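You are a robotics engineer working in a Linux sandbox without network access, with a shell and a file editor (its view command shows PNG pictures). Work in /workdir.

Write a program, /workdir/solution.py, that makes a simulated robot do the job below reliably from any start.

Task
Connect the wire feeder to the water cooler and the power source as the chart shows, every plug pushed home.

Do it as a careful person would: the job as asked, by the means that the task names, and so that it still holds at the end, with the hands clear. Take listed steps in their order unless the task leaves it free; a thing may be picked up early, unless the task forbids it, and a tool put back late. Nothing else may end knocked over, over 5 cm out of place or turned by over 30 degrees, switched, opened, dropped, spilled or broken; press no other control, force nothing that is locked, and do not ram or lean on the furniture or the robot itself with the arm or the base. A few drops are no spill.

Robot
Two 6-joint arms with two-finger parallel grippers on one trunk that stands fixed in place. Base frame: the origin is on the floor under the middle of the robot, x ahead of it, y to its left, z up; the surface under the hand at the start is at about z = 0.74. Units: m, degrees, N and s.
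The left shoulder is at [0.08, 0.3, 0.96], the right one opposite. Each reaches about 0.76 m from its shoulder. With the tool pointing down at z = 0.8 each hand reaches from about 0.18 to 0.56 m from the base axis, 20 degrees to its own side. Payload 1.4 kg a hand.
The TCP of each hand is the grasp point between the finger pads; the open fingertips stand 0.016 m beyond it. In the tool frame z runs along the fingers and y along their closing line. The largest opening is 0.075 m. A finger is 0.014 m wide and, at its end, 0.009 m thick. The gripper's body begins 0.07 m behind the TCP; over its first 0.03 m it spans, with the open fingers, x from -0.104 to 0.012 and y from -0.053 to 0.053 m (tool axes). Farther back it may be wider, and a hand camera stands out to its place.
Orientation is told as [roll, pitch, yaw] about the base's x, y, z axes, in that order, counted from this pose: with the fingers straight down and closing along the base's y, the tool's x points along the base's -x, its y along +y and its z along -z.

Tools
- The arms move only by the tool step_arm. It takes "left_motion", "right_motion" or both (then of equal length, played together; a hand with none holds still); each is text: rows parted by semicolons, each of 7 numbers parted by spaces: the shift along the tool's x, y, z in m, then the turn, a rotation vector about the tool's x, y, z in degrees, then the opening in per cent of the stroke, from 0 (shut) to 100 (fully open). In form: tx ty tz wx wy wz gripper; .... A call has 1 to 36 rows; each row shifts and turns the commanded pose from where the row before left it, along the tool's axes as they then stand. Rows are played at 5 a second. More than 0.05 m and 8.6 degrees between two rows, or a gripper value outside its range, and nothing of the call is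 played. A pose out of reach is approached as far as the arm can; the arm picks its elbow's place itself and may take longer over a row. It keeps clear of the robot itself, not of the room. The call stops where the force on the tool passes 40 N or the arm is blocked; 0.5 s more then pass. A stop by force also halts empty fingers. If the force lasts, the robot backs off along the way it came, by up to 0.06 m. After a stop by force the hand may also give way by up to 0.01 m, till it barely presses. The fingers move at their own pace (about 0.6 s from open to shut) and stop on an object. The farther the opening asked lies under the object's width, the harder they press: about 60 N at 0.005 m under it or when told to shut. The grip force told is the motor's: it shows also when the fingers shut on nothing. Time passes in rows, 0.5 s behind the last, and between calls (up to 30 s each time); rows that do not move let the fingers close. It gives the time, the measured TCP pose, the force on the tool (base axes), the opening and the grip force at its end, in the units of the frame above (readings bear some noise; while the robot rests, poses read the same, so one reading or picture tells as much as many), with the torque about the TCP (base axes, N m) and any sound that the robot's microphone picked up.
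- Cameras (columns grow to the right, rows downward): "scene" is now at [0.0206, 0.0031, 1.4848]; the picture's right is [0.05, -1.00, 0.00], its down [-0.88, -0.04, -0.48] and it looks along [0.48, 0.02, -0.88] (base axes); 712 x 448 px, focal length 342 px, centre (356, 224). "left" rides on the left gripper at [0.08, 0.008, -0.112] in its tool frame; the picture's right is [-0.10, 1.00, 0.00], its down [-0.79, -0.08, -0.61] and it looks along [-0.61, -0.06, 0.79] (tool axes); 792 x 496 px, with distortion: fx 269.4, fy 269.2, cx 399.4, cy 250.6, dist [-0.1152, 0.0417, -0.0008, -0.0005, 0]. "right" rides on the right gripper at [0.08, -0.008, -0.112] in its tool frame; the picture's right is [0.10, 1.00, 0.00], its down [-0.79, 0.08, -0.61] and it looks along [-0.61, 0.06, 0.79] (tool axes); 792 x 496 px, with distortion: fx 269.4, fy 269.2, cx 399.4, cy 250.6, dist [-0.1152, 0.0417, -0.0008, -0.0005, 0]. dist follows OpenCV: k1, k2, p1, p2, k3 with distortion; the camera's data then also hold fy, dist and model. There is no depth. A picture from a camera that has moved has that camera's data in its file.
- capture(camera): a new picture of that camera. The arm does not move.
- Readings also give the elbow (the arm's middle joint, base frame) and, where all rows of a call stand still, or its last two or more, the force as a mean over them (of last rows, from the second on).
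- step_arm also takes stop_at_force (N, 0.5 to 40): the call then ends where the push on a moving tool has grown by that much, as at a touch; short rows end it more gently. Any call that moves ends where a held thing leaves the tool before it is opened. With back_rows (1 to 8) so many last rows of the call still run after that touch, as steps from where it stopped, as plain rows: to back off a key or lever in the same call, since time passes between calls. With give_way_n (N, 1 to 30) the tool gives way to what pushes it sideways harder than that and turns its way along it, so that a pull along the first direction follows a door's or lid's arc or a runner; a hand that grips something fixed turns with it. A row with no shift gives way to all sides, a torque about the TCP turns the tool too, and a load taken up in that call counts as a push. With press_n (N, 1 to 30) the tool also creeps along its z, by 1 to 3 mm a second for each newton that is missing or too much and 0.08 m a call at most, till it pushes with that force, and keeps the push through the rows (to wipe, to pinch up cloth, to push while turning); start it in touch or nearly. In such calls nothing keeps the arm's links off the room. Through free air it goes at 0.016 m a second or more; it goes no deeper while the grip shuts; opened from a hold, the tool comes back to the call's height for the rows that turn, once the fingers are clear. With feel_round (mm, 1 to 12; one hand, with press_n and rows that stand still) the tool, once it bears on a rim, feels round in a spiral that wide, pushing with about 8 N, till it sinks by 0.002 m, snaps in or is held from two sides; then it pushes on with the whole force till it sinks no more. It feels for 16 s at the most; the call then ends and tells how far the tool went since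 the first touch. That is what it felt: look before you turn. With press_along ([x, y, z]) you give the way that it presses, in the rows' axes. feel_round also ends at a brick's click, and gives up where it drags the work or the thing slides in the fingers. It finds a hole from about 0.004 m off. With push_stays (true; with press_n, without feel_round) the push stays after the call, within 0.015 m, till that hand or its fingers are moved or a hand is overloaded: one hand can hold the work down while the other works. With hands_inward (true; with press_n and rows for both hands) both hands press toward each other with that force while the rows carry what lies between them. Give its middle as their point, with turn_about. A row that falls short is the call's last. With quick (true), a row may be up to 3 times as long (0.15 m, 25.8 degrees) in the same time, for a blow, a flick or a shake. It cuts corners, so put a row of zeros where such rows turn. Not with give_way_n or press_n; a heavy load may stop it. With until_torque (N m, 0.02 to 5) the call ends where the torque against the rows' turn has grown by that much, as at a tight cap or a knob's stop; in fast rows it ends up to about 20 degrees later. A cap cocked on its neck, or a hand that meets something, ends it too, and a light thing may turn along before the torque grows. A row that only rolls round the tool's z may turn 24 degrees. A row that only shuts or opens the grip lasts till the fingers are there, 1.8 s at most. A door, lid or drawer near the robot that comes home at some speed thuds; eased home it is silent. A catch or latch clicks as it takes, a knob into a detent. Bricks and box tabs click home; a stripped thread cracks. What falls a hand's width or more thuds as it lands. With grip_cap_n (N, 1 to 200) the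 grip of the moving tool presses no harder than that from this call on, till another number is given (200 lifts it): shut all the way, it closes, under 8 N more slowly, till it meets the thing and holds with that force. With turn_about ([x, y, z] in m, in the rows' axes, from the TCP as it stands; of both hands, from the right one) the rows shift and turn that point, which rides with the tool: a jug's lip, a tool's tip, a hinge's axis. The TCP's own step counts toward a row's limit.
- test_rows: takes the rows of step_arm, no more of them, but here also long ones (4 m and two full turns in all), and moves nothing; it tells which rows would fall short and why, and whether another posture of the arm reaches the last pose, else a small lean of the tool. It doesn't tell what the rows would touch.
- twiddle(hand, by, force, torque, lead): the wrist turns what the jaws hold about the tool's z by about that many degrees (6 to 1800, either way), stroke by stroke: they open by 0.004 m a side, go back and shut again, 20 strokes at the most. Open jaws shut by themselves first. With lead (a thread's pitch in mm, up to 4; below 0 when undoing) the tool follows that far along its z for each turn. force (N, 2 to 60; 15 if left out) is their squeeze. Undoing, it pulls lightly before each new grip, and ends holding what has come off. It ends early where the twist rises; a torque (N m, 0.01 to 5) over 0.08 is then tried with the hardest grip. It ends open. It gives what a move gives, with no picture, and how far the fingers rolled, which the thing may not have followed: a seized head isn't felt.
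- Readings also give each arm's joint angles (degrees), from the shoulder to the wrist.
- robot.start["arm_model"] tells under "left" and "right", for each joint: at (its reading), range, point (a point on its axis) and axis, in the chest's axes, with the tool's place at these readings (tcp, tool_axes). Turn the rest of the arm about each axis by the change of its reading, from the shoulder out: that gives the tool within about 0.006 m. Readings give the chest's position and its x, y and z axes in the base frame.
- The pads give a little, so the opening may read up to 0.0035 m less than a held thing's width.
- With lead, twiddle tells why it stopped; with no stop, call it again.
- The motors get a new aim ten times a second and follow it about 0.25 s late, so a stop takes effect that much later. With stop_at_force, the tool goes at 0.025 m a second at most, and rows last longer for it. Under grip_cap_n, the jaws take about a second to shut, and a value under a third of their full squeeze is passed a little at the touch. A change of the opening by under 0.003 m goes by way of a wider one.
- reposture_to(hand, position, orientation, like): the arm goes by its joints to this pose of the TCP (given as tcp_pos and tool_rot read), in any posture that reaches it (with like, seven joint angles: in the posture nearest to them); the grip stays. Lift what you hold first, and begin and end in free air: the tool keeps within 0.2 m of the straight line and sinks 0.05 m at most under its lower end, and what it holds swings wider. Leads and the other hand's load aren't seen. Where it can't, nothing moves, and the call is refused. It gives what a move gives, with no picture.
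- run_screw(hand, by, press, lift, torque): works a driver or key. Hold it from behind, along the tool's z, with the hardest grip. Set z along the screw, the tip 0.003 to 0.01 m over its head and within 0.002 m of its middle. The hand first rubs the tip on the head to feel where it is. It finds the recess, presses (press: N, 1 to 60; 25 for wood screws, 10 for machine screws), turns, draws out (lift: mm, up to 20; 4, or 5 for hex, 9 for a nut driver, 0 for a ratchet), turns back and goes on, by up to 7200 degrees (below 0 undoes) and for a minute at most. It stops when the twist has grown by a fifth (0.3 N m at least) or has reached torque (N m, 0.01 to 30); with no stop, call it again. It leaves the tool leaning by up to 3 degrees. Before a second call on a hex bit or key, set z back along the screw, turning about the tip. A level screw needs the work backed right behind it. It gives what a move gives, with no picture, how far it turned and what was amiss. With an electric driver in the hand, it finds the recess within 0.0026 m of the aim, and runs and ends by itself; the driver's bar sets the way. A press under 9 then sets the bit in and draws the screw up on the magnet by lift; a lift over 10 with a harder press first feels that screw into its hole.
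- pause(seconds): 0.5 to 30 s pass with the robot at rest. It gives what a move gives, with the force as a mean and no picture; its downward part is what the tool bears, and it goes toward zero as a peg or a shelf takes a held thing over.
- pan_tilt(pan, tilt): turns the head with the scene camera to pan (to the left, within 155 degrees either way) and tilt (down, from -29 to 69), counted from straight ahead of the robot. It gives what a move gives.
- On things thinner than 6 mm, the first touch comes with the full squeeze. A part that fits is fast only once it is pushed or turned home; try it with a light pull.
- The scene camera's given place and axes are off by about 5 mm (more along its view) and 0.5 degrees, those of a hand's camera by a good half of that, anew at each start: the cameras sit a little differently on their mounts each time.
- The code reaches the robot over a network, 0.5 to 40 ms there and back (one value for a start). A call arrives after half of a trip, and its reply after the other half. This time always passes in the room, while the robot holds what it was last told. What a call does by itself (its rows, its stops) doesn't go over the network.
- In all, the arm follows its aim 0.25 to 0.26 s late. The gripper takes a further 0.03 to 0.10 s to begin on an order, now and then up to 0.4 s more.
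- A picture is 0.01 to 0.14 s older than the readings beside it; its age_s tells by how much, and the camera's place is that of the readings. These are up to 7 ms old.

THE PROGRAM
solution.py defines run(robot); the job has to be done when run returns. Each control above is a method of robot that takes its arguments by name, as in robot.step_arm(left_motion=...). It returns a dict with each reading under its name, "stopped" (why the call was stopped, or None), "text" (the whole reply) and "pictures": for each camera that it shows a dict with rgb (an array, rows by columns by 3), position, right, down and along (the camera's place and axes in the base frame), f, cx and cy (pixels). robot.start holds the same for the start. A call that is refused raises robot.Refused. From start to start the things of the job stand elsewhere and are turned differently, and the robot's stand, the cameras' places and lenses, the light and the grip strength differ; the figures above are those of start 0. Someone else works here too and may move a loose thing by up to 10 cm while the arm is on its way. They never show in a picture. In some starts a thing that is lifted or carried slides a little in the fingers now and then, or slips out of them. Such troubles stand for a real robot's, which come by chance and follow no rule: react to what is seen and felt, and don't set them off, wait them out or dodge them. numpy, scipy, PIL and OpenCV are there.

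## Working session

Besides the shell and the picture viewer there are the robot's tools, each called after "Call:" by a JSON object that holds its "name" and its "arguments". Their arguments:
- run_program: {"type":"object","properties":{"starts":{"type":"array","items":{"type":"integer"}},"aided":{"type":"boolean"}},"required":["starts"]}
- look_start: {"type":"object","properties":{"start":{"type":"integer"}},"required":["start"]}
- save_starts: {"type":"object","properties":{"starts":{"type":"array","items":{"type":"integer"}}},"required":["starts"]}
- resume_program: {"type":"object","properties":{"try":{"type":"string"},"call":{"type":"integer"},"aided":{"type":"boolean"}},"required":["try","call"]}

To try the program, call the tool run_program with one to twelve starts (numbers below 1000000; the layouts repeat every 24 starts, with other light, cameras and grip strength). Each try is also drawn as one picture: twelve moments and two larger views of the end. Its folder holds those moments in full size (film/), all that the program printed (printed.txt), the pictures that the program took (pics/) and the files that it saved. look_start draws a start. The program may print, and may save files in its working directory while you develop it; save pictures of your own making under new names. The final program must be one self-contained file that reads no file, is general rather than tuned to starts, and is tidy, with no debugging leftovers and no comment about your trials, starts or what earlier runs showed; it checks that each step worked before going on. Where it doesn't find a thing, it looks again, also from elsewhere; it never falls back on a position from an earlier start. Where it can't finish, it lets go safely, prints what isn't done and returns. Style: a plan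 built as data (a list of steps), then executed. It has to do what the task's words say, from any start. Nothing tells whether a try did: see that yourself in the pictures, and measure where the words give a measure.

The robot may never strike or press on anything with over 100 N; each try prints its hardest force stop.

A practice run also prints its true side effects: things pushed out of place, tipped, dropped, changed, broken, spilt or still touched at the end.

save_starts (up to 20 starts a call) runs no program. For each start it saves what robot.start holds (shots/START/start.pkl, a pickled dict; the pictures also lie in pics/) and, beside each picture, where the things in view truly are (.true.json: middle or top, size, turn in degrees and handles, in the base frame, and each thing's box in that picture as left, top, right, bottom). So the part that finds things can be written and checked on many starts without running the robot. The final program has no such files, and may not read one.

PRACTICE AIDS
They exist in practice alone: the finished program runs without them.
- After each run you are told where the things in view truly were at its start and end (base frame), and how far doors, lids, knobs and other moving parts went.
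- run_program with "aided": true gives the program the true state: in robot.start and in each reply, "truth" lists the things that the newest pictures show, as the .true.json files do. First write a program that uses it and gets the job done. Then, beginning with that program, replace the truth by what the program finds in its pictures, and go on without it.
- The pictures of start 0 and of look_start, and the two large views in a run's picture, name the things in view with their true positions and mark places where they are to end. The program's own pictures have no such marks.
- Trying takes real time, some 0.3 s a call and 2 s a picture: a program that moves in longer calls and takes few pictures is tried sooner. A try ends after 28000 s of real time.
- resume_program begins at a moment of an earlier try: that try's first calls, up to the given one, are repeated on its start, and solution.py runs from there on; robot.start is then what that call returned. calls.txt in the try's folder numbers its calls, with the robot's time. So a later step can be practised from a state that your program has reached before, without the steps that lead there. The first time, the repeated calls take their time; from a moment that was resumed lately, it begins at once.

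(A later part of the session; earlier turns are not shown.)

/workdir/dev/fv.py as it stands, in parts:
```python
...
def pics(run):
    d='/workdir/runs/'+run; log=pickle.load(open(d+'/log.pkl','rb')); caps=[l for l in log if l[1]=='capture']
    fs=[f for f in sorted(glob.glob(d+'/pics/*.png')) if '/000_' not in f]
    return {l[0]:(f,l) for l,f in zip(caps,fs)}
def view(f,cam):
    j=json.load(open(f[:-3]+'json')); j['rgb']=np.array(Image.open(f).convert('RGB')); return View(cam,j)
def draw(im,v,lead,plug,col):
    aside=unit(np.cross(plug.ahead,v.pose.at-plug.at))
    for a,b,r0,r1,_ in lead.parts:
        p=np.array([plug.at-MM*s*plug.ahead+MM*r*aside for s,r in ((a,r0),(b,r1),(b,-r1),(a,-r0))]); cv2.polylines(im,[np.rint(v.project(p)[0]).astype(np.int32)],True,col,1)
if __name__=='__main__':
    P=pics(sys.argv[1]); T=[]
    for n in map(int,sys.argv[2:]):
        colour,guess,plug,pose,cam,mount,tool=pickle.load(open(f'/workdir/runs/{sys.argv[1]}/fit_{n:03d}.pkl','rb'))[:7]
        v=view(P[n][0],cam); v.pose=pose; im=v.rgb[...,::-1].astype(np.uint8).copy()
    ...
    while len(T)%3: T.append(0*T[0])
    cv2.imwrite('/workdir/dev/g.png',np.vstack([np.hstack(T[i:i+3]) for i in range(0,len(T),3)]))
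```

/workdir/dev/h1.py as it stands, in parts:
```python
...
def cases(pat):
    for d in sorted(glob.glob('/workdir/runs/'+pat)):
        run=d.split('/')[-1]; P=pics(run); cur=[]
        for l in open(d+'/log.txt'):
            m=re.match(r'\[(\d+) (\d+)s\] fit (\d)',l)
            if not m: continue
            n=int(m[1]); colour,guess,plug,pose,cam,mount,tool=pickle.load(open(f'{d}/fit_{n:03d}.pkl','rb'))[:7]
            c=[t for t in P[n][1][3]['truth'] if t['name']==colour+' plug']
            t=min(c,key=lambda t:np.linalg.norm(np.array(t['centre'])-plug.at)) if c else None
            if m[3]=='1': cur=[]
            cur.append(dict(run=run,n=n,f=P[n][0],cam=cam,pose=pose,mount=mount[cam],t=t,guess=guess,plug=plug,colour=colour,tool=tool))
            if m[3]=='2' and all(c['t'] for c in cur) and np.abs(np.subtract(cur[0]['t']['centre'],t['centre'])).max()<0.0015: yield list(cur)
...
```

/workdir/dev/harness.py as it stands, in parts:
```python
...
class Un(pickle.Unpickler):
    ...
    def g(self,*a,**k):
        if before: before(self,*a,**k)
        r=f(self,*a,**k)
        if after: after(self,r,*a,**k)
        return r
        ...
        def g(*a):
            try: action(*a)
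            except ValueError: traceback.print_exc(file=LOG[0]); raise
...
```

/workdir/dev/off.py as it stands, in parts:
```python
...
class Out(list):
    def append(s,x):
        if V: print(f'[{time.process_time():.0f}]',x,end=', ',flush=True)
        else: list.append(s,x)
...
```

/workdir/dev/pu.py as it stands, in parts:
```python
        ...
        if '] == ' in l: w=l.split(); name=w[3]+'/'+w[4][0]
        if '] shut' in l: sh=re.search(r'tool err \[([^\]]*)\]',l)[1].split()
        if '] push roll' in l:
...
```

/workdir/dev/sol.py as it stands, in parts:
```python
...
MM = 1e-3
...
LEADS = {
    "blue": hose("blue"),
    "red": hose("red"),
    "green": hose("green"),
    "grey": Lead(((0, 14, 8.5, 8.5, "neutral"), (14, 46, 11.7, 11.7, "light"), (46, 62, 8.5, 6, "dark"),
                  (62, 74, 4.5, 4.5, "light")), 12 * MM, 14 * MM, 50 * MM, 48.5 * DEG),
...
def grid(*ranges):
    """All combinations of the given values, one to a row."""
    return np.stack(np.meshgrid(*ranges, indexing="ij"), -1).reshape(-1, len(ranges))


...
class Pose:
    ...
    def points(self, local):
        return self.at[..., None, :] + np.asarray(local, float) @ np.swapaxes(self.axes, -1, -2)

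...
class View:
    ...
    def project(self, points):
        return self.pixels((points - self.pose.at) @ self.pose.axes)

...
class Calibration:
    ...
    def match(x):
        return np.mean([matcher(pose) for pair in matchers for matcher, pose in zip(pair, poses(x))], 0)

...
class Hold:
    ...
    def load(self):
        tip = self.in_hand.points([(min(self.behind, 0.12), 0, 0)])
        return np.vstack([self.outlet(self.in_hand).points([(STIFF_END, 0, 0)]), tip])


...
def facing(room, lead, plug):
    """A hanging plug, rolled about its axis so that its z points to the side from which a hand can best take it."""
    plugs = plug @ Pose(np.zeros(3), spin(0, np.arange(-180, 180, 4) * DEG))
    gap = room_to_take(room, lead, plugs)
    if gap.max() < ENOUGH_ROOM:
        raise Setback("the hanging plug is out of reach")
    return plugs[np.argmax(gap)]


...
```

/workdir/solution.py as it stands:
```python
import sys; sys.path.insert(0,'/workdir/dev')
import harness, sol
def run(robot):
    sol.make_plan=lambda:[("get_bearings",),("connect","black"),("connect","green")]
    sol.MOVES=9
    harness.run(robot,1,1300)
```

Call:
{"name": "run_program", "arguments": {"starts": [1,2,3,5,20], "aided": true}}

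```text
start 1: the program ran to its end; ended at 387 s after 226 calls; force stops 0; side effects: none; picture: runs/029_start1/film.png
truly, at the start (base frame, m): blue hose middle [0.431, 0.104, 0.746]; blue plug middle [0.42, 0.352, 0.749], turned -179.0 degrees; blue plug middle [0.441, -0.144, 0.749], turned 178.0 degrees; red hose middle [0.346, 0.027, 0.746]; red plug middle [0.358, 0.274, 0.749], turned 175.0 degrees; red plug middle [0.334, -0.221, 0.749], turned 176.0 degrees; green hose middle [0.359, -0.133, 0.746]; green plug middle [0.366, 0.115, 0.749], turned 8.0 degrees; green plug middle [0.351, -0.382, 0.749], turned 178.0 degrees; grey lead middle [0.301, -0.054, 0.746]; grey plug middle [0.305, 0.197, 0.752], turned 180.0 degrees; grey plug middle [0.301, -0.305, 0.752], turned 0.0 degrees; black lead middle [0.235, 0.0, 0.748]; black plug middle [0.241, 0.26, 0.753], turned -2.0 degrees; black plug middle [0.229, -0.261, 0.753], turned 179.0 degrees; water cooler middle [0.61, 0.25, 0.861], turned -90.0 degrees
truly, at the end (base frame, m): blue hose middle [0.431, 0.104, 0.746]; blue plug middle [0.42, 0.352, 0.749], turned -179.0 degrees; blue plug middle [0.441, -0.144, 0.749], turned 178.0 degrees; red hose middle [0.343, 0.028, 0.746]; red plug middle [0.356, 0.276, 0.749], turned 179.0 degrees; red plug middle [0.314, -0.217, 0.749], turned -8.0 degrees; green hose middle [0.36, -0.125, 0.793]; green plug middle [0.492, -0.014, 0.794], turned 91.0 degrees; green plug middle [0.475, -0.23, 0.796], turned -98.0 degrees; grey lead middle [0.295, -0.051, 0.746]; grey plug middle [0.303, 0.2, 0.752], turned 180.0 degrees; grey plug middle [0.285, -0.302, 0.752], turned 8.0 degrees; black lead middle [0.344, -0.239, 0.786]; black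 plug middle [0.487, -0.124, 0.794], turned 92.0 degrees; black plug middle [0.47, -0.354, 0.794], turned 58.0 degrees; water cooler middle [0.61, 0.25, 0.861], turned -90.0 degrees
seated 4 missing ['blue/f', 'blue/c', 'red/f', 'red/c', 'grey/f', 'grey/p'] setbacks 0 real 662 cpu 69

start 2: the program ran to its end; ended at 449 s after 224 calls; force stops 0; side effects: hook grey lead b on the floor; picture: runs/029_start2/film.png
truly, at the start (base frame, m): blue hose middle [0.465, 0.042, 0.746]; blue plug middle [0.466, 0.29, 0.749], turned 2.0 degrees; blue plug middle [0.449, -0.205, 0.749], turned 176.0 degrees; red hose middle [0.342, 0.0, 0.746]; red plug middle [0.368, 0.247, 0.749], turned 169.0 degrees; red plug middle [0.316, -0.247, 0.749], turned 172.0 degrees; green hose middle [0.359, -0.273, 0.746]; green plug middle [0.361, -0.025, 0.749], turned 174.0 degrees; green plug middle [0.357, -0.522, 0.749], turned 178.0 degrees; grey lead middle [0.296, -0.244, 0.746]; grey plug middle [0.3, 0.007, 0.752], turned 180.0 degrees; grey plug middle [0.295, -0.495, 0.752], turned 0.0 degrees; black lead middle [0.258, -0.119, 0.748]; black plug middle [0.278, 0.142, 0.753], turned -5.0 degrees; black plug middle [0.238, -0.379, 0.753], turned 176.0 degrees; water cooler middle [0.602, 0.133, 0.861], turned -89.0 degrees
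truly, at the end (base frame, m): blue hose middle [0.465, 0.042, 0.746]; blue plug middle [0.466, 0.29, 0.749], turned 2.0 degrees; blue plug middle [0.449, -0.205, 0.749], turned 176.0 degrees; red hose middle [0.339, -0.001, 0.746]; red plug middle [0.368, 0.246, 0.749], turned -7.0 degrees; red plug middle [0.316, -0.248, 0.749], turned 174.0 degrees; green hose middle [0.349, -0.226, 0.78]; green plug middle [0.466, -0.114, 0.794], turned -92.0 degrees; green plug middle [0.477, -0.339, 0.794], turned 82.0 degrees; black lead middle [0.327, 0.12, 0.751]; black plug middle [0.299, 0.379, 0.753], turned 2.0 degrees; black plug middle [0.389, -0.133, 0.753], turned -164.0 degrees
seated 2 missing ['blue/f', 'blue/c', 'red/f', 'red/c', 'grey/f', 'grey/p', 'black/f', 'black/p'] setbacks 5 real 916 cpu 105

start 3: the program ran to its end; ended at 361 s after 211 calls; force stops 0; side effects: none; picture: runs/029_start3/film.png
truly, at the start (base frame, m): blue hose middle [0.388, 0.061, 0.748]; blue plug middle [0.316, 0.299, 0.75], turned -160.0 degrees; blue plug middle [0.45, -0.179, 0.749], turned 11.0 degrees; red hose middle [0.325, -0.009, 0.748]; red plug middle [0.422, 0.218, 0.749], turned 154.0 degrees; red plug middle [0.258, -0.248, 0.749], turned -13.0 degrees; green hose middle [0.342, 0.223, 0.752]; green plug middle [0.294, 0.467, 0.749], turned -167.0 degrees; green plug middle [0.398, -0.019, 0.749], turned 15.0 degrees; grey lead middle [0.323, -0.006, 0.746]; grey plug middle [0.297, 0.244, 0.752], turned -173.0 degrees; grey plug middle [0.343, -0.256, 0.752], turned 4.0 degrees; black lead middle [0.235, -0.14, 0.748]; black plug middle [0.232, 0.121, 0.753], turned -179.0 degrees; black plug middle [0.238, -0.401, 0.753], turned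 1.0 degrees; water cooler middle [0.61, 0.25, 0.861], turned -90.0 degrees
truly, at the end (base frame, m): blue hose middle [0.391, 0.062, 0.749]; blue plug middle [0.318, 0.299, 0.749], turned -161.0 degrees; blue plug middle [0.451, -0.178, 0.749], turned 10.0 degrees; red hose middle [0.326, -0.01, 0.748]; red plug middle [0.42, 0.218, 0.749], turned 154.0 degrees; red plug middle [0.263, -0.249, 0.749], turned -11.0 degrees; green hose middle [0.367, -0.118, 0.794]; green plug middle [0.454, -0.012, 0.794], turned -98.0 degrees; green plug middle [0.527, -0.214, 0.795], turned -107.0 degrees; grey lead middle [0.322, -0.006, 0.746]; grey plug middle [0.295, 0.244, 0.752], turned -173.0 degrees; grey plug middle [0.341, -0.256, 0.752], turned 4.0 degrees; black lead middle [0.329, -0.219, 0.786]; black plug middle [0.45, -0.122, 0.794], turned 90.0 degrees; black plug middle [0.481, -0.33, 0.795], turned 73.0 degrees; water cooler middle [0.61, 0.25, 0.861], turned -90.0 degrees
seated 4 missing ['blue/f', 'blue/c', 'red/f', 'red/c', 'grey/f', 'grey/p'] setbacks 0 real 627 cpu 65

start 5: the program ran to its end; ended at 556 s after 318 calls; force stops 0; side effects: none; picture: runs/029_start5/film.png
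truly, at the start (base frame, m): blue hose middle [0.42, 0.037, 0.748]; blue plug middle [0.403, 0.284, 0.749], turned 4.0 degrees; blue plug middle [0.428, -0.211, 0.749], turned -179.0 degrees; red hose middle [0.317, 0.017, 0.746]; red plug middle [0.308, 0.265, 0.749], turned 177.0 degrees; red plug middle [0.325, -0.231, 0.749], turned -180.0 degrees; green hose middle [0.411, -0.127, 0.746]; green plug middle [0.462, 0.116, 0.749], turned 165.0 degrees; green plug middle [0.38, -0.373, 0.749], turned 176.0 degrees; grey lead middle [0.308, -0.217, 0.746]; grey plug middle [0.293, 0.034, 0.752], turned -176.0 degrees; grey plug middle [0.326, -0.467, 0.752], turned 4.0 degrees; black lead middle [0.248, -0.134, 0.748]; black plug middle [0.248, 0.127, 0.753], turned 0.0 degrees; black plug middle [0.248, -0.395, 0.753], turned -180.0 degrees; water cooler middle [0.607, 0.188, 0.861], turned -91.0 degrees
truly, at the end (base frame, m): blue hose middle [0.422, -0.102, 0.746]; blue plug middle [0.399, 0.145, 0.749], turned 5.0 degrees; blue plug middle [0.449, -0.349, 0.749], turned -173.0 degrees; red hose middle [0.317, 0.017, 0.746]; red plug middle [0.308, 0.265, 0.749], turned 177.0 degrees; red plug middle [0.325, -0.231, 0.749], turned -180.0 degrees; green hose middle [0.312, -0.202, 0.764]; green plug middle [0.476, -0.066, 0.794], turned 92.0 degrees; green plug middle [0.254, -0.431, 0.749], turned -11.0 degrees; grey lead middle [0.308, -0.217, 0.746]; grey plug middle [0.293, 0.034, 0.752], turned -176.0 degrees; grey plug middle [0.326, -0.467, 0.752], turned 4.0 degrees; black lead middle [0.328, -0.264, 0.785]; black plug middle [0.469, -0.175, 0.794], turned 88.0 degrees; black plug middle [0.46, -0.384, 0.795], turned 75.0 degrees; water cooler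 middle [0.607, 0.188, 0.861], turned -91.0 degrees
seated 3 missing ['blue/f', 'blue/c', 'red/f', 'red/c', 'green/p', 'grey/f', 'grey/p'] setbacks 4 real 991 cpu 94

start 20: the program ran to its end; ended at 292 s after 126 calls; force stops 2, the hardest at 46 N; side effects: hook black lead b is still touched; picture: runs/029_start20/film.png
truly, at the start (base frame, m): blue hose middle [0.481, 0.151, 0.746]; blue plug middle [0.501, 0.398, 0.749], turned 175.0 degrees; blue plug middle [0.462, -0.097, 0.749], turned -4.0 degrees; red hose middle [0.35, 0.004, 0.746]; red plug middle [0.346, 0.252, 0.749], turned 178.0 degrees; red plug middle [0.353, -0.244, 0.749], turned 179.0 degrees; green hose middle [0.394, -0.159, 0.746]; green plug middle [0.378, 0.089, 0.749], turned -178.0 degrees; green plug middle [0.411, -0.407, 0.749], turned 180.0 degrees; grey lead middle [0.296, -0.103, 0.746]; grey plug middle [0.279, 0.147, 0.752], turned -176.0 degrees; grey plug middle [0.317, -0.353, 0.752], turned 4.0 degrees; black lead middle [0.234, -0.071, 0.748]; black plug middle [0.232, 0.19, 0.753], turned 0.0 degrees; black plug middle [0.235, -0.332, 0.753], turned -179.0 degrees; water cooler middle [0.607, 0.186, 0.861], turned -88.0 degrees
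truly, at the end (base frame, m): blue hose middle [0.481, 0.151, 0.746]; blue plug middle [0.501, 0.398, 0.749], turned 175.0 degrees; blue plug middle [0.462, -0.097, 0.749], turned -4.0 degrees; red hose middle [0.349, 0.004, 0.746]; red plug middle [0.353, -0.244, 0.749], turned 176.0 degrees; green hose middle [0.245, -0.335, 0.746]; green plug middle [0.192, -0.092, 0.749], turned -167.0 degrees; green plug middle [0.29, -0.579, 0.749], turned 10.0 degrees; grey lead middle [0.296, -0.103, 0.746]; grey plug middle [0.279, 0.147, 0.752], turned -176.0 degrees; grey plug middle [0.317, -0.353, 0.752], turned 4.0 degrees; black lead middle [0.441, -0.051, 0.923]; black plug middle [0.696, -0.029, 0.953], turned 100.0 degrees; black plug middle [0.187, -0.043, 0.866], turned -82.0 degrees; power source middle [0.635, -0.365, 0.871], turned -102.0 degrees
seated 0 missing ['blue/f', 'blue/c', 'red/f', 'red/c', 'green/f', 'green/p', 'grey/f', 'grey/p', 'black/f', 'black/p'] setbacks 50 real 603 cpu 129
```

```bash
cd /workdir; cat > dev/sm.py <<'E'
"""compact log: sm.py run [from_call [to_call]] [-c carries] [-f fits] [-t tips]"""
import sys,re,glob
C,F,T=('-'+k in sys.argv for k in 'cft'); A=[a for a in sys.argv if a[0]!='-']
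for d in sorted(glob.glob('/workdir/runs/'+A[1])):
    lo=int(A[2]) if len(A)>2 else 0; hi=int(A[3]) if len(A)>3 else 1e9
    print('#####',d.split('/')[-1],end=''); last=None
    for l in open(d+'/log.txt'):
        m=re.match(r'\[(\d+) (\d+)s\] (.*)',l)
        if not m:
            if 'sol.py' in l or 'Error' in l: print('\n',l.rstrip()[-60:],end='')
            continue
        n,t,s=int(m[1]),m[2],re.sub(' +',' ',m[3].strip()); w=s.split()
        if not lo<=n<=hi: continue
        if s.startswith('=='): print(f'\n{w[1]} {t}s:',end='')
        elif s.startswith('hold'): print(f' [{n}]',re.sub(r' match| l4[678]| s(53|50|62)\b| r0| l0','',s[5:].split(' T(')[0]),end='')
        elif s.startswith('BLIND'): print(' blind',end='')
        elif s.startswith('nohold'): print(f' [{n}] NOHOLD',end='')
        elif w[0] in('hoist','letgo','down'): print(f' {w[0]}',end='')
        elif w[0]=='take': print(f' take{w[1]}{n}',end='')
        elif w[0]=='fit':
            if w[1]=='1': print('.',end='')
            else: print(' ('+w[2]+(' '+s.split('tilt ',1)[1] if F else '')+')',end='')
        elif s.startswith('carry') and C: print(' >'+s[6:],end='')
        elif s.startswith('shut') and 'tool' in s:
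            z=float(re.search(r'tool err \[([^\]]*)\]',s)[1].split()[2])
            if z>3.5: print(f' high{z:.0f}',end='')
        elif s.startswith('!!'):
            x=s.split(': ',1)[-1].replace('the force on the tool passed its limit at','').replace('a move was stopped in','')[:48].split('(the')[0]
            print(' !!"' if x==last else f' !!{n} {x};',end=''); last=x
        elif s.startswith('push'): print(f' push{w[1]}{n}'+(f' roll{w[3]}' if w[3]!='0' else '')+(' '+s[s.find('T('):] if F and 'T(' in s else ''),end='')
        elif s.startswith('tips'): print(f' x{s.count("[")}'+(' '+s[5:] if T else ''),end='')
        elif s.startswith('| heard'): print(' '+s[9:].upper().replace('SNAP','ok'),end='')
        elif s.startswith('| stopped') and ('touch' in s or 'grown' in s or 'push' in s): print(' touch',end='')
        elif 'out of reach' in s: print(' SHORT',end='')
    print()
E
python3 dev/sm.py '029*' -f | cut -c1-1300
```

```text
##### 029_start1
black 23s: [10] L~f 26/+29@87 s34 m2 0.80 hoist takeR18...... (m0.87 2.0 TTT T(-3 0.5 0.6) tilt 2) letgo takeL44.. (m0.79 1.7 TTT T(1 0.0 1.8) tilt 3) pushLf60 T(3 2.1 -4.6) tilt 91 ok x2 pushRp89 roll35 T(-4 0.4 0.7) tilt 95 ok x3
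green 208s: [123] L~f 14/+8@92 s80 flip m0 0.84 hoist takeR131...... (m0.74 3.0 TTT T(1 1.0 -0.3) tilt 3) letgo takeL157.. (m0.69 2.1 TTT T(1 -0.4 3.1) tilt 2) pushLf173 T(2 2.1 3.2) tilt 89 ok x3 pushRp202 T(2 0.6 2.2) tilt 86 ok x1
##### 029_start2
black 24s: [10] L~f 21/+26@86 s34 flip m2 0.91 hoist takeR18.. (m0.41 3.3 TTT T(-3 -1.1 1.9) tilt 3) !!28 the plug does not hang still; hoist takeR31.. (m0.48 2.8 TTT T(-5 -1.1 2.5) tilt 3) !!" hoist takeR44.. (m0.46 3.1 TTT T(-5 -0.0 0.3) tilt 3) !!" hoist takeR57.. (m0.47 2.5 TTT T(-6 -0.7 3.4) tilt 3) !!" hoist takeR70.. (m0.48 2.4 TTT T(-6 -0.1 1.1) tilt 3) !!" down THUD, THUD, THUD [91] R~p 25/-9@-94 s34 flip m2 0.89 hoist takeL99.. (m0.85 1.1 TTT T(-3 0.7 2.8) tilt 2) letgo down
green 295s: [125] R~p 11/-40@-88 s28 m3 0.74 hoist takeL133... (m0.82 1.6 TTT T(0 0.6 1.1) tilt 2) letgo takeR153.... (m0.86 2.2 TTT T(0 0.4 0.1) tilt 2) pushLf174 T(4 0.7 1.3) tilt 91 ok x2 pushRp199 T(2 -1.9 0.3) tilt 89 ok x1
##### 029_start20
black 23s: [10] R~p 26/-27@-90 s34 m2 0.78 hoist takeL18..... (m0.89 1.6 TTT T(-3 -1.6 4.8) tilt 2) letgo SHORT takeR41... (m0.83 2.4 TTT T(-8 -0.3 3.4) tilt 3) SHORT !!59  row 14 (right hand):  46 N ; letgo !!59 there is no clear way; letgo SHORT SHORT !!61 the left arm fell short; letgo !!61 there is no clear way; letgo !!" letgo SHORT SHORT !!63 the left arm fell short; letgo SHORT !!" letgo !!65 there is no clear way; letgo !!" letgo !!" SHORT !!68 the left arm fell short; SHORT !!" SHORT !!"
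green 186s: [71] R~p 8/-34@-85 s28 r15 m-1 0.67 SHORT !!" SHORT !!" SHORT !!" hoist takeL82 SHORT !!" SHORT !!" SHORT !!" SHORT !!" hoist SHORT !!87 the right arm fell short; SHORT !!88  row 3 (left hand):  40 N ; SHORT !!89 the left arm fell short; SHORT !!" hoist SHORT !!91 the right arm fell short; SHORT !!92 the left arm fell short; SHORT !!" SHORT !!" hoist SHORT !!95 the right arm fell short; SHORT !!96 the left arm fell short; SHORT !!" SHORT !!" hoist SHORT !!99 the right arm fell short; SHORT !!100 the left arm fell short; SHORT !!" SHORT !!" down SHORT !!" SHORT !!" SHORT !!" [113] L~f 28/-8@110 s80 flip r-15 m-3 0.59 SHORT !!" SHORT !!" SHORT !!" SHORT !!" [118] L~f 28/-11@105 s116 flip l20 r-15 m-6 0.61 SHORT !!" SHORT !!" SHORT !!" SHORT !!" SHORT !!" SHORT !!" SHORT !!"
##### 029_start3
black 24s: [10] L~f 23/+15@88 s34 flip m2 0.83 hoist takeR18.. (m0.75 1.3 TTT T(-3 -0.3 1.5) tilt 3) letgo takeL36.. (m0.88 3.3 TTT T(-4 -2.1 1.7) tilt 3) pushLf53 T(-2 -0.5 2.3) tilt 89 ok x2 pushRp86 roll35 T(-2 -1.5 -1.3) tilt 90 ok x1
green 193s: [114] L~f 16/+48@101 s28 flip m3 0.81 hoist takeR122.. (m0.77 1.8 TTT T(1 0.3 0.8) tilt 0) letgo takeL140.. (m0.78 1.9 TTT T(1 -0.9 0.7) tilt 4) pushLf157 T(2 -0.4 2.4) tilt 91 ok x2 pushRp184 roll20 T(1 -1.5 0.8) tilt 88 ok x1
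##### 029_start5
black 25s: [10] L~f 24/+20@89 s34 flip m2 0.83 hoist takeR18.. (m0.84 3.2 TTT T(-1 1.5 0.2) tilt 3) letgo takeL36.. (m0.79 2.1 TTT T(-1 -1.0 0.7) tilt 2) pushLf52 roll-5 T(1 0.3 3.1) tilt 91 ok x1 pushRp82 roll35 T(1 0.0 -0.7) tilt 93 ok x1
green 191s: [107] R~p 11/-22@-88 s116 l20 m-3 0.47 hoist takeL115.. (m0.70 0.7 TTT T(-3 -1.5 3.4) tilt 1) letgo SHORT takeR133.. (m0.78 7.7 TTT T(1 1.0 0.4) tilt 11) !!147 the fingers did not close on it alone; hoist takeR151.. (m0.78 9.1 TTT T(-2 -0.1 1.5) tilt 11) !!" hoist takeR168.. (m0.73 6.8 TTT T(3 0.3 -0.7) tilt 11) pushLf185 T(-2 0.2 6.0) tilt 92 !!226 the plug did not find the socket; x10 letgo takeL231... (m0.71 3.1 TTT T(-3 0.2 3.3) tilt 3) pushLf250 T(-2 0.7 3.3) tilt 91 ok x3 pushRp282 roll10 T(2 -0.0 -8.4) tilt 99 !!309 the plug did not click home; x2 down
```

```bash
cd /workdir; sed -E 's/ +/ /g' runs/029_start20/log.txt | cut -c1-200 | sed -n 5,45p; python3 - <<'E'
import pickle
log={l[0]:l for l in pickle.load(open('/workdir/runs/029_start20/log.pkl','rb'))}
for n in (17,38,39,40,41,57,58,59,61): 
    r=log[n][3]; print(n,r['time_s'],r['left_joint angles'],r['right_joint angles'],r['left_tcp_pos'],r['right_tcp_pos'], [l for l in r['text'].split('\n') if 'reach' in l or 'stopped' in l])
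E
```

```text
[15 35s] shut 0.0246 F [-0.2 0.5 1.2] tool err [-1.4 0.1 0.7] [-0. 0. -0.1]
[16 36s] hoist R
[16 36s] carry R 18/+11@-135 h71 dip-75
[18 48s] take L
[20 53s] fit 1 m0.86 moved [ 0.5 -8.2 5.5] [-1.3 -6. ] tilt 6.2 T(-7 3.2 12.3) tilt 5
[22 56s] fit 1 m0.87 moved [ -1.5 -6.4 -19.9] [ 0.9 -1.8] tilt 2.0 T(-5 -2.8 5.8) tilt 3
[24 60s] fit 1 m0.92 moved [ 2.8 3.9 -3. ] [ 0.3 -0.6] tilt 0.7 T(-9 -0.7 8.6) tilt 2
[26 63s] fit 1 m0.92 moved [ 5.7 0.9 -7. ] [ 0.3 -0.7] tilt 0.8 T(-12 -0.9 10.9) tilt 2
[28 66s] fit 1 m0.90 moved [ 5.7 0.6 -7.4] [-1. -1.] tilt 1.5 T(-12 -0.7 11.6) tilt 2
[34 72s] fit 3 m0.89 moved [-7.4 0.9 6.7] [ 0.9 -0.5] tilt 1.6 TTT T(-3 -1.6 4.8) tilt 2
[37 78s] shut 0.0245
[37 78s] taken 0.0245 [-0.3 0. -0.3]
[37 78s] letgo R
[37 78s] carry R 18/-14@-90 h45 dip-40 r60 L 17/+25@45 h42 dip-20 r-30
[38 84s] carry L 16/+10@30 h68 dip-60 r-15 R 24/+2@-120 h20 dip60 r-60
[41 92s] | right hand out of reach, approached as far as the arm can: row 4 (row 4: joint 4 at its end (1 is at the shoulder); shor
[41 92s] take R
[43 94s] fit 1 m0.84 moved [-4.1 37.5 -5.1] [ 3.4 -2. ] tilt 4.0 T(12 2.8 -9.4) tilt 3
[45 97s] fit 1 m0.84 moved [-0.7 36.6 14.6] [ 4.9 -0.6] tilt 4.9 T(9 1.3 -7.3) tilt 2
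[47 100s] fit 1 m0.80 moved [-4.6 35.9 16.1] [ 3.9 -0.9] tilt 3.9 T(13 2.1 -8.7) tilt 2
[53 107s] fit 3 m0.83 moved [ 20.9 -1. -11.6] [-1.6 0.3] tilt 2.4 TTT T(-8 -0.3 3.4) tilt 3
[57 114s] shut 0.0248
[57 114s] taken 0.0248 [-0.9 0. 0.5]
[57 114s] carry L 17/+24@45 h42 dip-20 r-30 R 16/-12@-45 h42 dip-20 r30
[58 118s] | left hand out of reach, approached as far as the arm can: row 3 (row 3: joint 4 at its end (1 is at the shoulder); short
[59 121s] | stopped in row 14 (right hand): the force on the tool passed its limit at 46 N (the readings are from after the stop); t
[59 121s] !! Setback: a move was stopped in row 14 (right hand): the force on the tool passed its limit at 46 N (the readings are from after the stop); the commanded pose is now the measured one
[59 121s] letgo L
[59 121s] carry L 17/+24@45 h42 dip-20 r-30 R 16/-12@-45 h42 dip-20 r30
[59 121s] !! Setback: there is no clear way
[59 121s] letgo L
[59 121s] carry L 17/+24@45 h42 dip-20 r-30 R 16/-12@-45 h42 dip-20 r30
[60 133s] | left hand out of reach, approached as far as the arm can: row 2 (row 2: joint 4 at its end (1 is at the shoulder); short
[61 134s] | left hand out of reach, approached as far as the arm can: row 1 (row 1: joint 4 at its end (1 is at the shoulder); short
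[61 134s] !! Setback: the left arm fell short
[61 134s] letgo L
[61 134s] carry L 17/+24@45 h42 dip-20 r-30 R 16/-12@-45 h42 dip-20 r30
[61 134s] !! Setback: there is no clear way
[61 134s] letgo L
[61 134s] carry L 17/+24@45 h42 dip-20 r-30 R 16/-12@-45 h42 dip-20 r30
[61 134s] !! Setback: there is no clear way
17 46.0 [-0.3, -15.3, 0.0, 78.5, 61.6, 90.1, 0.0] [56.2, -24.0, 0.0, 88.3, 20.8, 107.6, 14.0] [0.3741, 0.3018, 1.2058] [0.2858, -0.0351, 1.3392] []
38 83.8 [52.9, -21.3, 0.0, 98.8, 71.2, 155.5, 86.8] [49.1, -28.1, 0.0, 95.8, 68.5, 150.0, 88.8] [0.3129, 0.1863, 1.1602] [0.3057, -0.2027, 1.1998] []
39 89.7 [70.2, 20.6, 0.0, 48.7, -73.0, 162.2, -77.9] [23.1, 30.1, 0.0, 118.2, 65.5, 16.5, 74.8] [0.3315, 0.0524, 1.4337] [0.2479, -0.0332, 0.9507] []
40 91.0 [70.2, 20.6, 0.0, 48.7, -73.0, 162.6, -77.9] [23.1, 30.3, 0.0, 118.2, 66.1, 16.1, 74.3] [0.3315, 0.0524, 1.4328] [0.248, -0.0334, 0.9519] []
41 92.4 [70.2, 20.6, 0.0, 48.7, -73.0, 162.6, -77.9] [11.4, 35.8, 0.0, 110.5, 86.3, 24.8, 54.1] [0.3315, 0.0524, 1.4328] [0.2781, -0.0867, 0.9566] ['right hand out of reach, approached as far as the arm can: row 4 (row 4: joint 4 at its end (1 is at the shoulder); short by 0.018 m and 0.0 degrees)']
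57 114.3 [70.2, 20.7, 0.0, 48.7, -73.0, 162.7, -77.9] [31.4, 13.9, 0.0, 118.4, 28.1, 45.7, 112.7] [0.3317, 0.0519, 1.4323] [0.3053, 0.0201, 0.9464] []
58 117.7 [69.7, 15.6, 0.0, 57.2, -88.2, 162.2, -74.3] [31.3, 8.5, 0.0, 115.3, 34.4, 50.8, 110.9] [0.3234, 0.0813, 1.4287] [0.3103, 0.0127, 0.9761] ['left hand out of reach, approached as far as the arm can: row 3 (row 3: joint 4 at its end (1 is at the shoulder); short by 0.015 m and 7.0 degrees)']
59 120.9 [63.2, 31.5, 0.0, 37.9, -72.1, 162.3, 3.4] [33.0, 12.0, 0.0, 105.4, 68.4, 41.7, 98.4] [0.3831, 0.0101, 1.4559] [0.2373, -0.0023, 1.0065] ['stopped in row 14 (right hand): the force on the tool passed its limit at 46 N (the readings are from after the stop); the commanded pose is now the measured one']
61 133.7 [60.1, 25.3, 0.0, 52.3, -87.1, 156.3, 16.7] [27.8, 6.4, 0.0, 103.2, 71.7, 46.3, 92.7] [0.3748, 0.0481, 1.4675] [0.256, -0.0308, 1.0332] ['left hand out of reach, approached as far as the arm can: row 1 (row 1: joint 4 at its end (1 is at the shoulder); short by 0.003 m and 3.0 degrees)']
```

View /workdir/runs/029_start20/film.png

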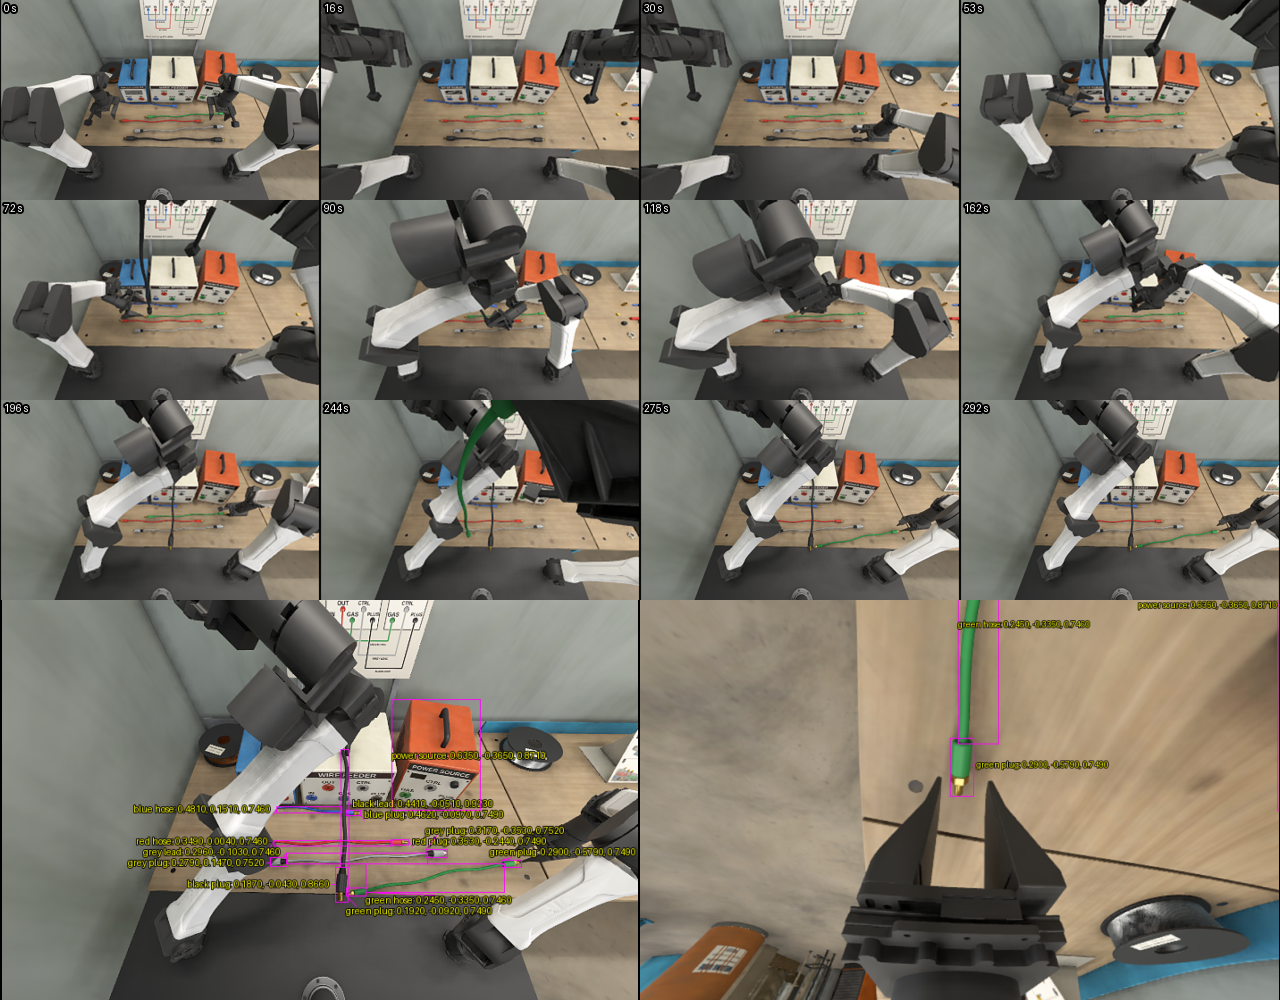

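```bash
cd /workdir; python3 dev/sm.py 029_start5 100 -c -f -t | cut -c1-3000; sed -i "s/)\[:7\]$/)[:7]/" dev/fv.py; python3 - <<'E'
import re
print([m[1] for m in (re.match(r'\[(\d+) .*\] fit',l) for l in open('/workdir/runs/029_start5/log.txt')) if m])
E
cat > dev/fw.py <<'E'
"""fw.py run calls...: multi-view hanging fits drawn on their pictures"""
from fv import *
P=pics(sys.argv[1]); T=[]
for n in map(int,sys.argv[2:]):
    colour,guess,plug,pose,cam,mount,tool,views=pickle.load(open(f'/workdir/runs/{sys.argv[1]}/fit_{n:03d}.pkl','rb'))
    for k,pose,raw,_ in views:
        v=view(P[k][0],cam); v.pose=pose; im=v.rgb[...,::-1].astype(np.uint8).copy()
        draw(im,v,LEADS[colour],plug,(255,0,255)); cv2.polylines(im,[np.rint(v.project(plug.points(grid(-np.arange(0.07,0.2,0.01),[0],[0])))[0]).astype(np.int32)],False,(0,255,255),1); im=im[:330,150:650].copy()
        cv2.putText(im,str(k),(5,22),0,0.7,(0,255,255),2); T.append(im)
while len(T)%3: T.append(0*T[0])
cv2.imwrite('/workdir/dev/g.png',np.vstack([np.hstack(T[i:i+3]) for i in range(0,len(T),3)]))
E
cd dev; python3 fw.py 029_start5 143 178
```

```text
##### 029_start5 ok x1 rim -0.7 [1.5 -0.1 2.3:(2.1 -0.1 1.5 8N)(6.2 -2.3 0.6 5N)(10.2 -2.5 0.1 9N)(13.8 -2.9 0.2 8N)(15.7 -1.9 0.1 15N)(16.2 -0.7 -0.3 15N)(18.1 -1.0 0.6 19N)(20.5 -1.2 1.2 24N)(25.3 -4.2 3.2 20N) =16.7]
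green 191s: [107] R~p 11/-22@-88 s116 l20 m-3 0.47 hoist >R 12/-38@-60 h49 dip-20 r45 >R 17/+14@-75 h58 dip-75 r105 takeL115.. (m0.70 0.7 TTT T(-3 -1.5 3.4) tilt 1) letgo >R 19/-8@-60 h42 dip-40 r45 L 18/+21@45 h42 dip-20 r-45 >L 17/-2@0 h64 dip-75 R 20/-2@120 h27 dip89 SHORT takeR133.. (m0.78 7.7 TTT T(1 1.0 0.4) tilt 11) !!147 the fingers did not close on it alone; hoist >L 17/-2@0 h64 dip-75 takeR151.. (m0.78 9.1 TTT T(-2 -0.1 1.5) tilt 11) !!" hoist >L 17/-2@0 h64 dip-75 takeR168.. (m0.73 6.8 TTT T(3 0.3 -0.7) tilt 11) >L 18/+24@30 h42 dip-20 r-15 R 18/-10@-45 h42 dip-20 r30 >L 8/+0@0 h6 R 23/-32@-80 h7 pushLf185 T(-2 0.2 6.0) tilt 92 !!226 the plug did not find the socket; x10 rim 2.2 [0.5 0.1 1.0:(4.3 1.1 -0.5 8N) =-0.1] [0.4 3.4 -1.8:(4.3 3.9 -1.8 9N) =-0.1] [-0.1 2.6 2.7:(3.6 3.6 3.4 3N) =-0.7] [-0.1 -0.6 -0.7:(4.3 0.0 -1.5 9N) =-0.1] [0.3 0.1 3.0:(4.1 1.3 2.7 9N) =-0.2] [0.4 4.3 2.1:(4.5 5.3 2.8 5N) =0.1] [0.2 0.9 -1.5:(4.0 2.0 -1.1 7N) =-0.3] [0.3 -3.3 0.6:(3.8 -2.4 0.2 8N) =-0.6] [-0.4 -1.5 -3.5:(3.9 0.2 -3.0 6N) =-0.4] [0.2 4.9 -0.1:(4.2 5.8 -0.8 6N) =-0.1] letgo >L 18/+24@30 h42 dip-20 r-15 R 18/-10@-45 h42 dip-20 r30 >R 15/+17@0 h64 dip-75 L 18/+17@-180 h21 dip89 takeL231... (m0.71 3.1 TTT T(-3 0.2 3.3) tilt 3) >R 18/-10@-45 h42 dip-20 r30 L 18/+24@30 h42 dip-20 r-15 >L 8/-0@0 h6 R 23/-32@-80 h7 pushLf250 T(-2 0.7 3.3) tilt 91 ok x3 rim 3.5 [0.3 1.0 0.3:(5.7 2.5 0.0 8N) =0.1] [0.2 2.9 2.0:(5.7 3.4 1.7 5N) =0.1] [0.2 2.9 -1.4:(7.8 3.0 -2.8 1N)(10.8 3.3 -3.6 3N)(13.5 3.4 -3.7 7N)(14.3 3.8 -3.9 9N)(16.6 4.8 -3.5 14N)(21.4 5.5 -2.3 15N) =11.9] >R 5/-18@-16 h6 r10 pushRp282 roll10 T(2 -0.0 -8.4) tilt 99 !!309 the plug did not click home; x2 rim -1.9 [0.6 1.0 0.5:(0.6 1.1 -2.0 10N) =0.4] [1.2 -2.2 0.9:(3.3 -2.7 3.1 4N)(4.4 -2.7 2.1 8N)(4.9 -2.9 1.2 8N)(6.5 -2.6 1.2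 11N)(8.3 -2.5 2.0 14N)(9.7 -2.7 2.9 12N)(13.8 -3.0 4.2 17N)(14.7 -3.0 2.9 20N)(15.9 -2.8 2.5 24N) =7.3] down >R 23/-32@-70 h7
['20', '22', '28', '38', '40', '46', '117', '119', '125', '135', '137', '143', '153', '155', '161', '170', '172', '178', '233', '235', '237', '243']
```

View /workdir/dev/g.png

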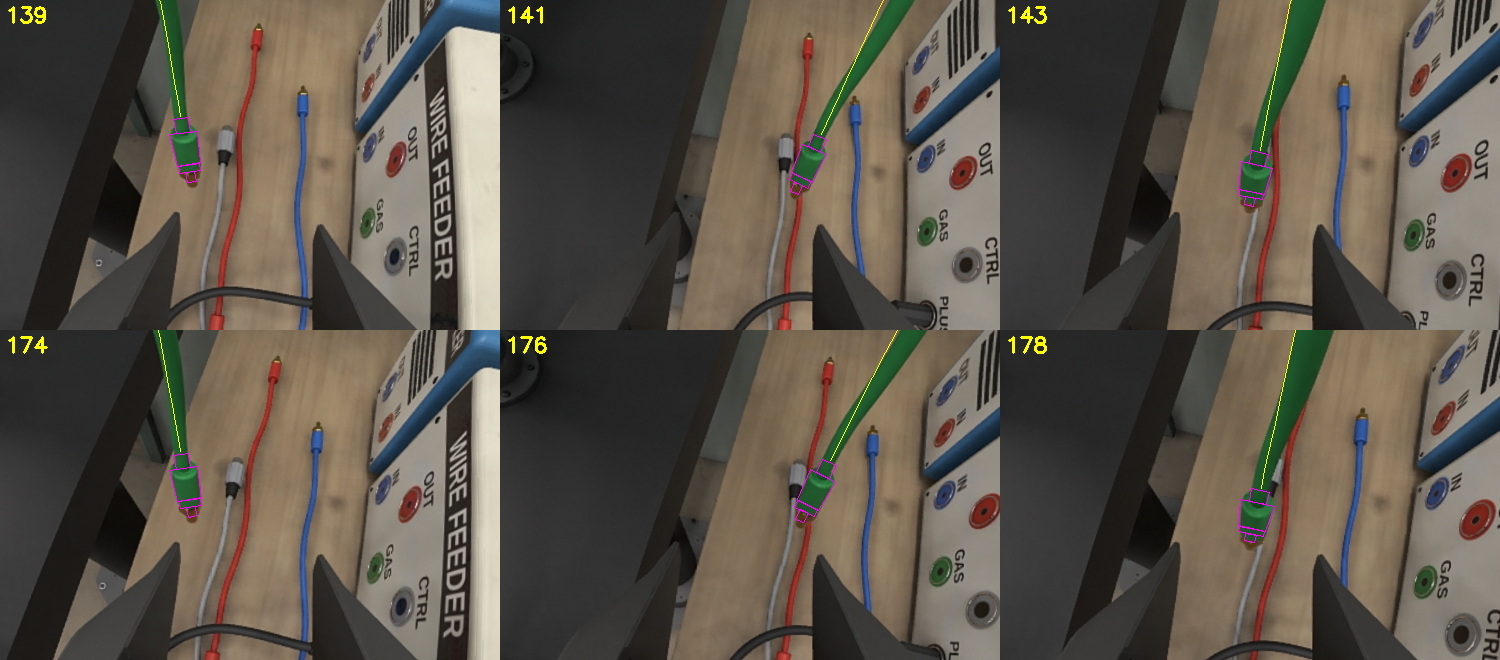

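```bash
cd /workdir; python3 dev/sm.py 029_start2 75 125 -c | cut -c1-600; cat dev/path.py; python3 - <<'E'
import pickle,numpy as np
log={l[0]:l for l in pickle.load(open('/workdir/runs/029_start2/log.pkl','rb'))}
for n in range(80,92):
    r=log[n][3]; print(n,log[n][1],r.get('time_s'),r.get('left_tcp_pos'),[l for l in r['text'].split('\n') if 'heard' in l],[(t['name'][:7],t['centre']) for t in r.get('truth',[]) if t['name'][:4] in('grey','blac') and 'centre' in t] if log[n][1]=='capture' else '')
E
ls runs/029_start2/film
```

```text
##### 029_start2 (m0.48) !!80 the plug does not hang still; down >L 19/+45@81 h8 THUD, THUD, THUD [91] R~p 25/-9@-94 s34 flip m2 0.89 hoist >R 10/+15@-14 h70 dip-60 r120 takeL99.. (m0.85) letgo >R 18/-9@-89 h45 dip-40 r60 L 17/+29@46 h42 dip-20 r-30 >L 16/+9@-14 h68 dip-75 r30 R 22/+9@-164 h19 dip75 r-75 down >L 20/+46@91 h8
green 295s: [125] R~p 11/-40@-88 s28 m3 0.74
"""path.py run from to : the held spine along commanded rows (feeder frame)"""
import sys,glob,pickle; sys.path.insert(0,'/workdir/dev')
import harness as H; from sol import *
run,lo,hi=sys.argv[1],int(sys.argv[2]),int(sys.argv[3]); d='/workdir/runs/'+run
L=pickle.load(open(d+'/log.pkl','rb')); snaps=sorted(glob.glob(d+'/snap_*'))
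f=[s for s in snaps if int(s.split('snap_')[1][:3])<lo][-1]; job,_=H.load(f); H.JOB[0]=job; print(f.split('/')[-1],list(job.holds))
def pose(r,s): return Pose(np.array(r[s+'_tcp_pos'],float),Rotation.from_euler('xyz',r[s+'_tool_rot'],degrees=True).as_matrix()@np.diag([-1.,1,-1]))
last=None
for n,name,kw,r in L:
    if lo<=n<=hi and name=='step_arm':
        for s in SIDES:
            if s+'_motion' in kw:
                p=pose(last,s); out=[]
                for row in kw[s+'_motion'].split(';'):
                    v=np.array(row.split(),float); p=p.nudged(np.r_[v[:3],v[3:6]*DEG]); t=job.calibration.true_tool(s,p)
                    out.append(H.ts(s,t)[2:] if s in job.holds else H.fr(t)+f' h{(t.at[2]-TABLE)*100:.0f}')
                print(n,s,' | '.join(out[::int(sys.argv[4]) if len(sys.argv)>4 else 1]))
    if 'left_tcp_pos' in r: last=r
80 capture None None [] [('grey le', [0.296, -0.244, 0.746]), ('grey pl', [0.3, 0.007, 0.752]), ('grey pl', [0.295, -0.495, 0.752]), ('black l', [0.295, -0.012, 1.188]), ('black p', [0.354, 0.021, 1.436]), ('black p', [0.281, -0.018, 0.927])]
81 step_arm 178.0 [0.3498, 0.0324, 1.4387] [] 
82 step_arm 182.9 [0.3498, 0.0324, 1.4387] [] 
83 capture None None [] [('grey le', [0.296, -0.244, 0.746]), ('grey pl', [0.3, 0.007, 0.752]), ('grey pl', [0.295, -0.495, 0.752]), ('black l', [0.295, -0.012, 1.188]), ('black p', [0.354, 0.022, 1.436]), ('black p', [0.281, -0.018, 0.927])]
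84 step_arm 192.5 [0.4437, 0.2325, 0.9631] [] 
85 step_arm 196.0 [0.2886, 0.3181, 0.8197] ['heard: thud, thud, thud'] 
86 step_arm 197.1 [0.2948, 0.3305, 0.7933] [] 
87 step_arm 199.2 [0.2939, 0.3238, 0.7589] [] 
88 step_arm 200.3 [0.294, 0.3237, 0.7589] [] 
89 step_arm 201.5 [0.2968, 0.336, 0.8209] [] 
90 step_arm 205.3 [0.3729, 0.3003, 1.206] [] 
91 capture None None [] [('grey le', [0.115, -0.293, 0.031]), ('grey pl', [0.186, -0.056, 0.058]), ('black l', [0.257, 0.064, 0.748]), ('black p', [0.293, 0.323, 0.753]), ('black p', [0.233, -0.195, 0.753])]
00_0s.png
01_24s.png
02_47s.png
03_75s.png
04_104s.png
05_136s.png
06_167s.png
07_205s.png
08_262s.png
09_316s.png
10_392s.png
11_449s.png
```

```bash
cd /workdir; cat > dev/pv.py <<'E'
"""pv.py run:call ...: the picture before a push with the held plug drawn"""
from fv import *
import harness as H
def case(a):
    run,n=a.split(':'); n=int(n); P=pics(run); job,(side,lead,mouth,held)=H.load(f'/workdir/runs/{run}/snap_{n:03d}_push.pkl')
    v=view(P[n][0],side); v.pose=job.tool(side)@job.calibration.mount[side]; return job,side,lead,mouth,held,v,P[n][1][3].get('truth')
def circles(im,v,lead,plug,col,k,o):
    a=np.linspace(0,2*np.pi,30)
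    for f,b,r0,r1,_ in lead.parts[:-1]:
        for s,r in ((f,r0),(b,r1)):
            if r>8: cv2.polylines(im,[np.rint((v.project(plug.points(MM*np.c_[0*a-s,r*np.cos(a),r*np.sin(a)]))[0]-o+0.5)*k-0.5).astype(np.int32)],True,col,1)
if __name__=='__main__':
    T=[]
    for a in sys.argv[1:]:
        job,side,lead,mouth,held,v,_=case(a); o=np.array([315,150]); im=cv2.resize(v.rgb[150:290,315:475,::-1].astype(np.uint8),None,fx=3,fy=3,interpolation=cv2.INTER_CUBIC)
        circles(im,v,lead,job.tool(side)@held,(255,0,255),3,o); cv2.putText(im,a[4:],(5,22),0,0.7,(0,255,255),2); T.append(im)
    while len(T)%3: T.append(0*T[0])
    cv2.imwrite('/workdir/dev/g.png',np.vstack([np.hstack(T[i:i+3]) for i in range(0,len(T),3)]))
E
cd dev; python3 pv.py 029_start5:185 029_start5:250 029_start5:282 029_start1:60 029_start1:89 029_start1:173
```

```text
(no output)
```

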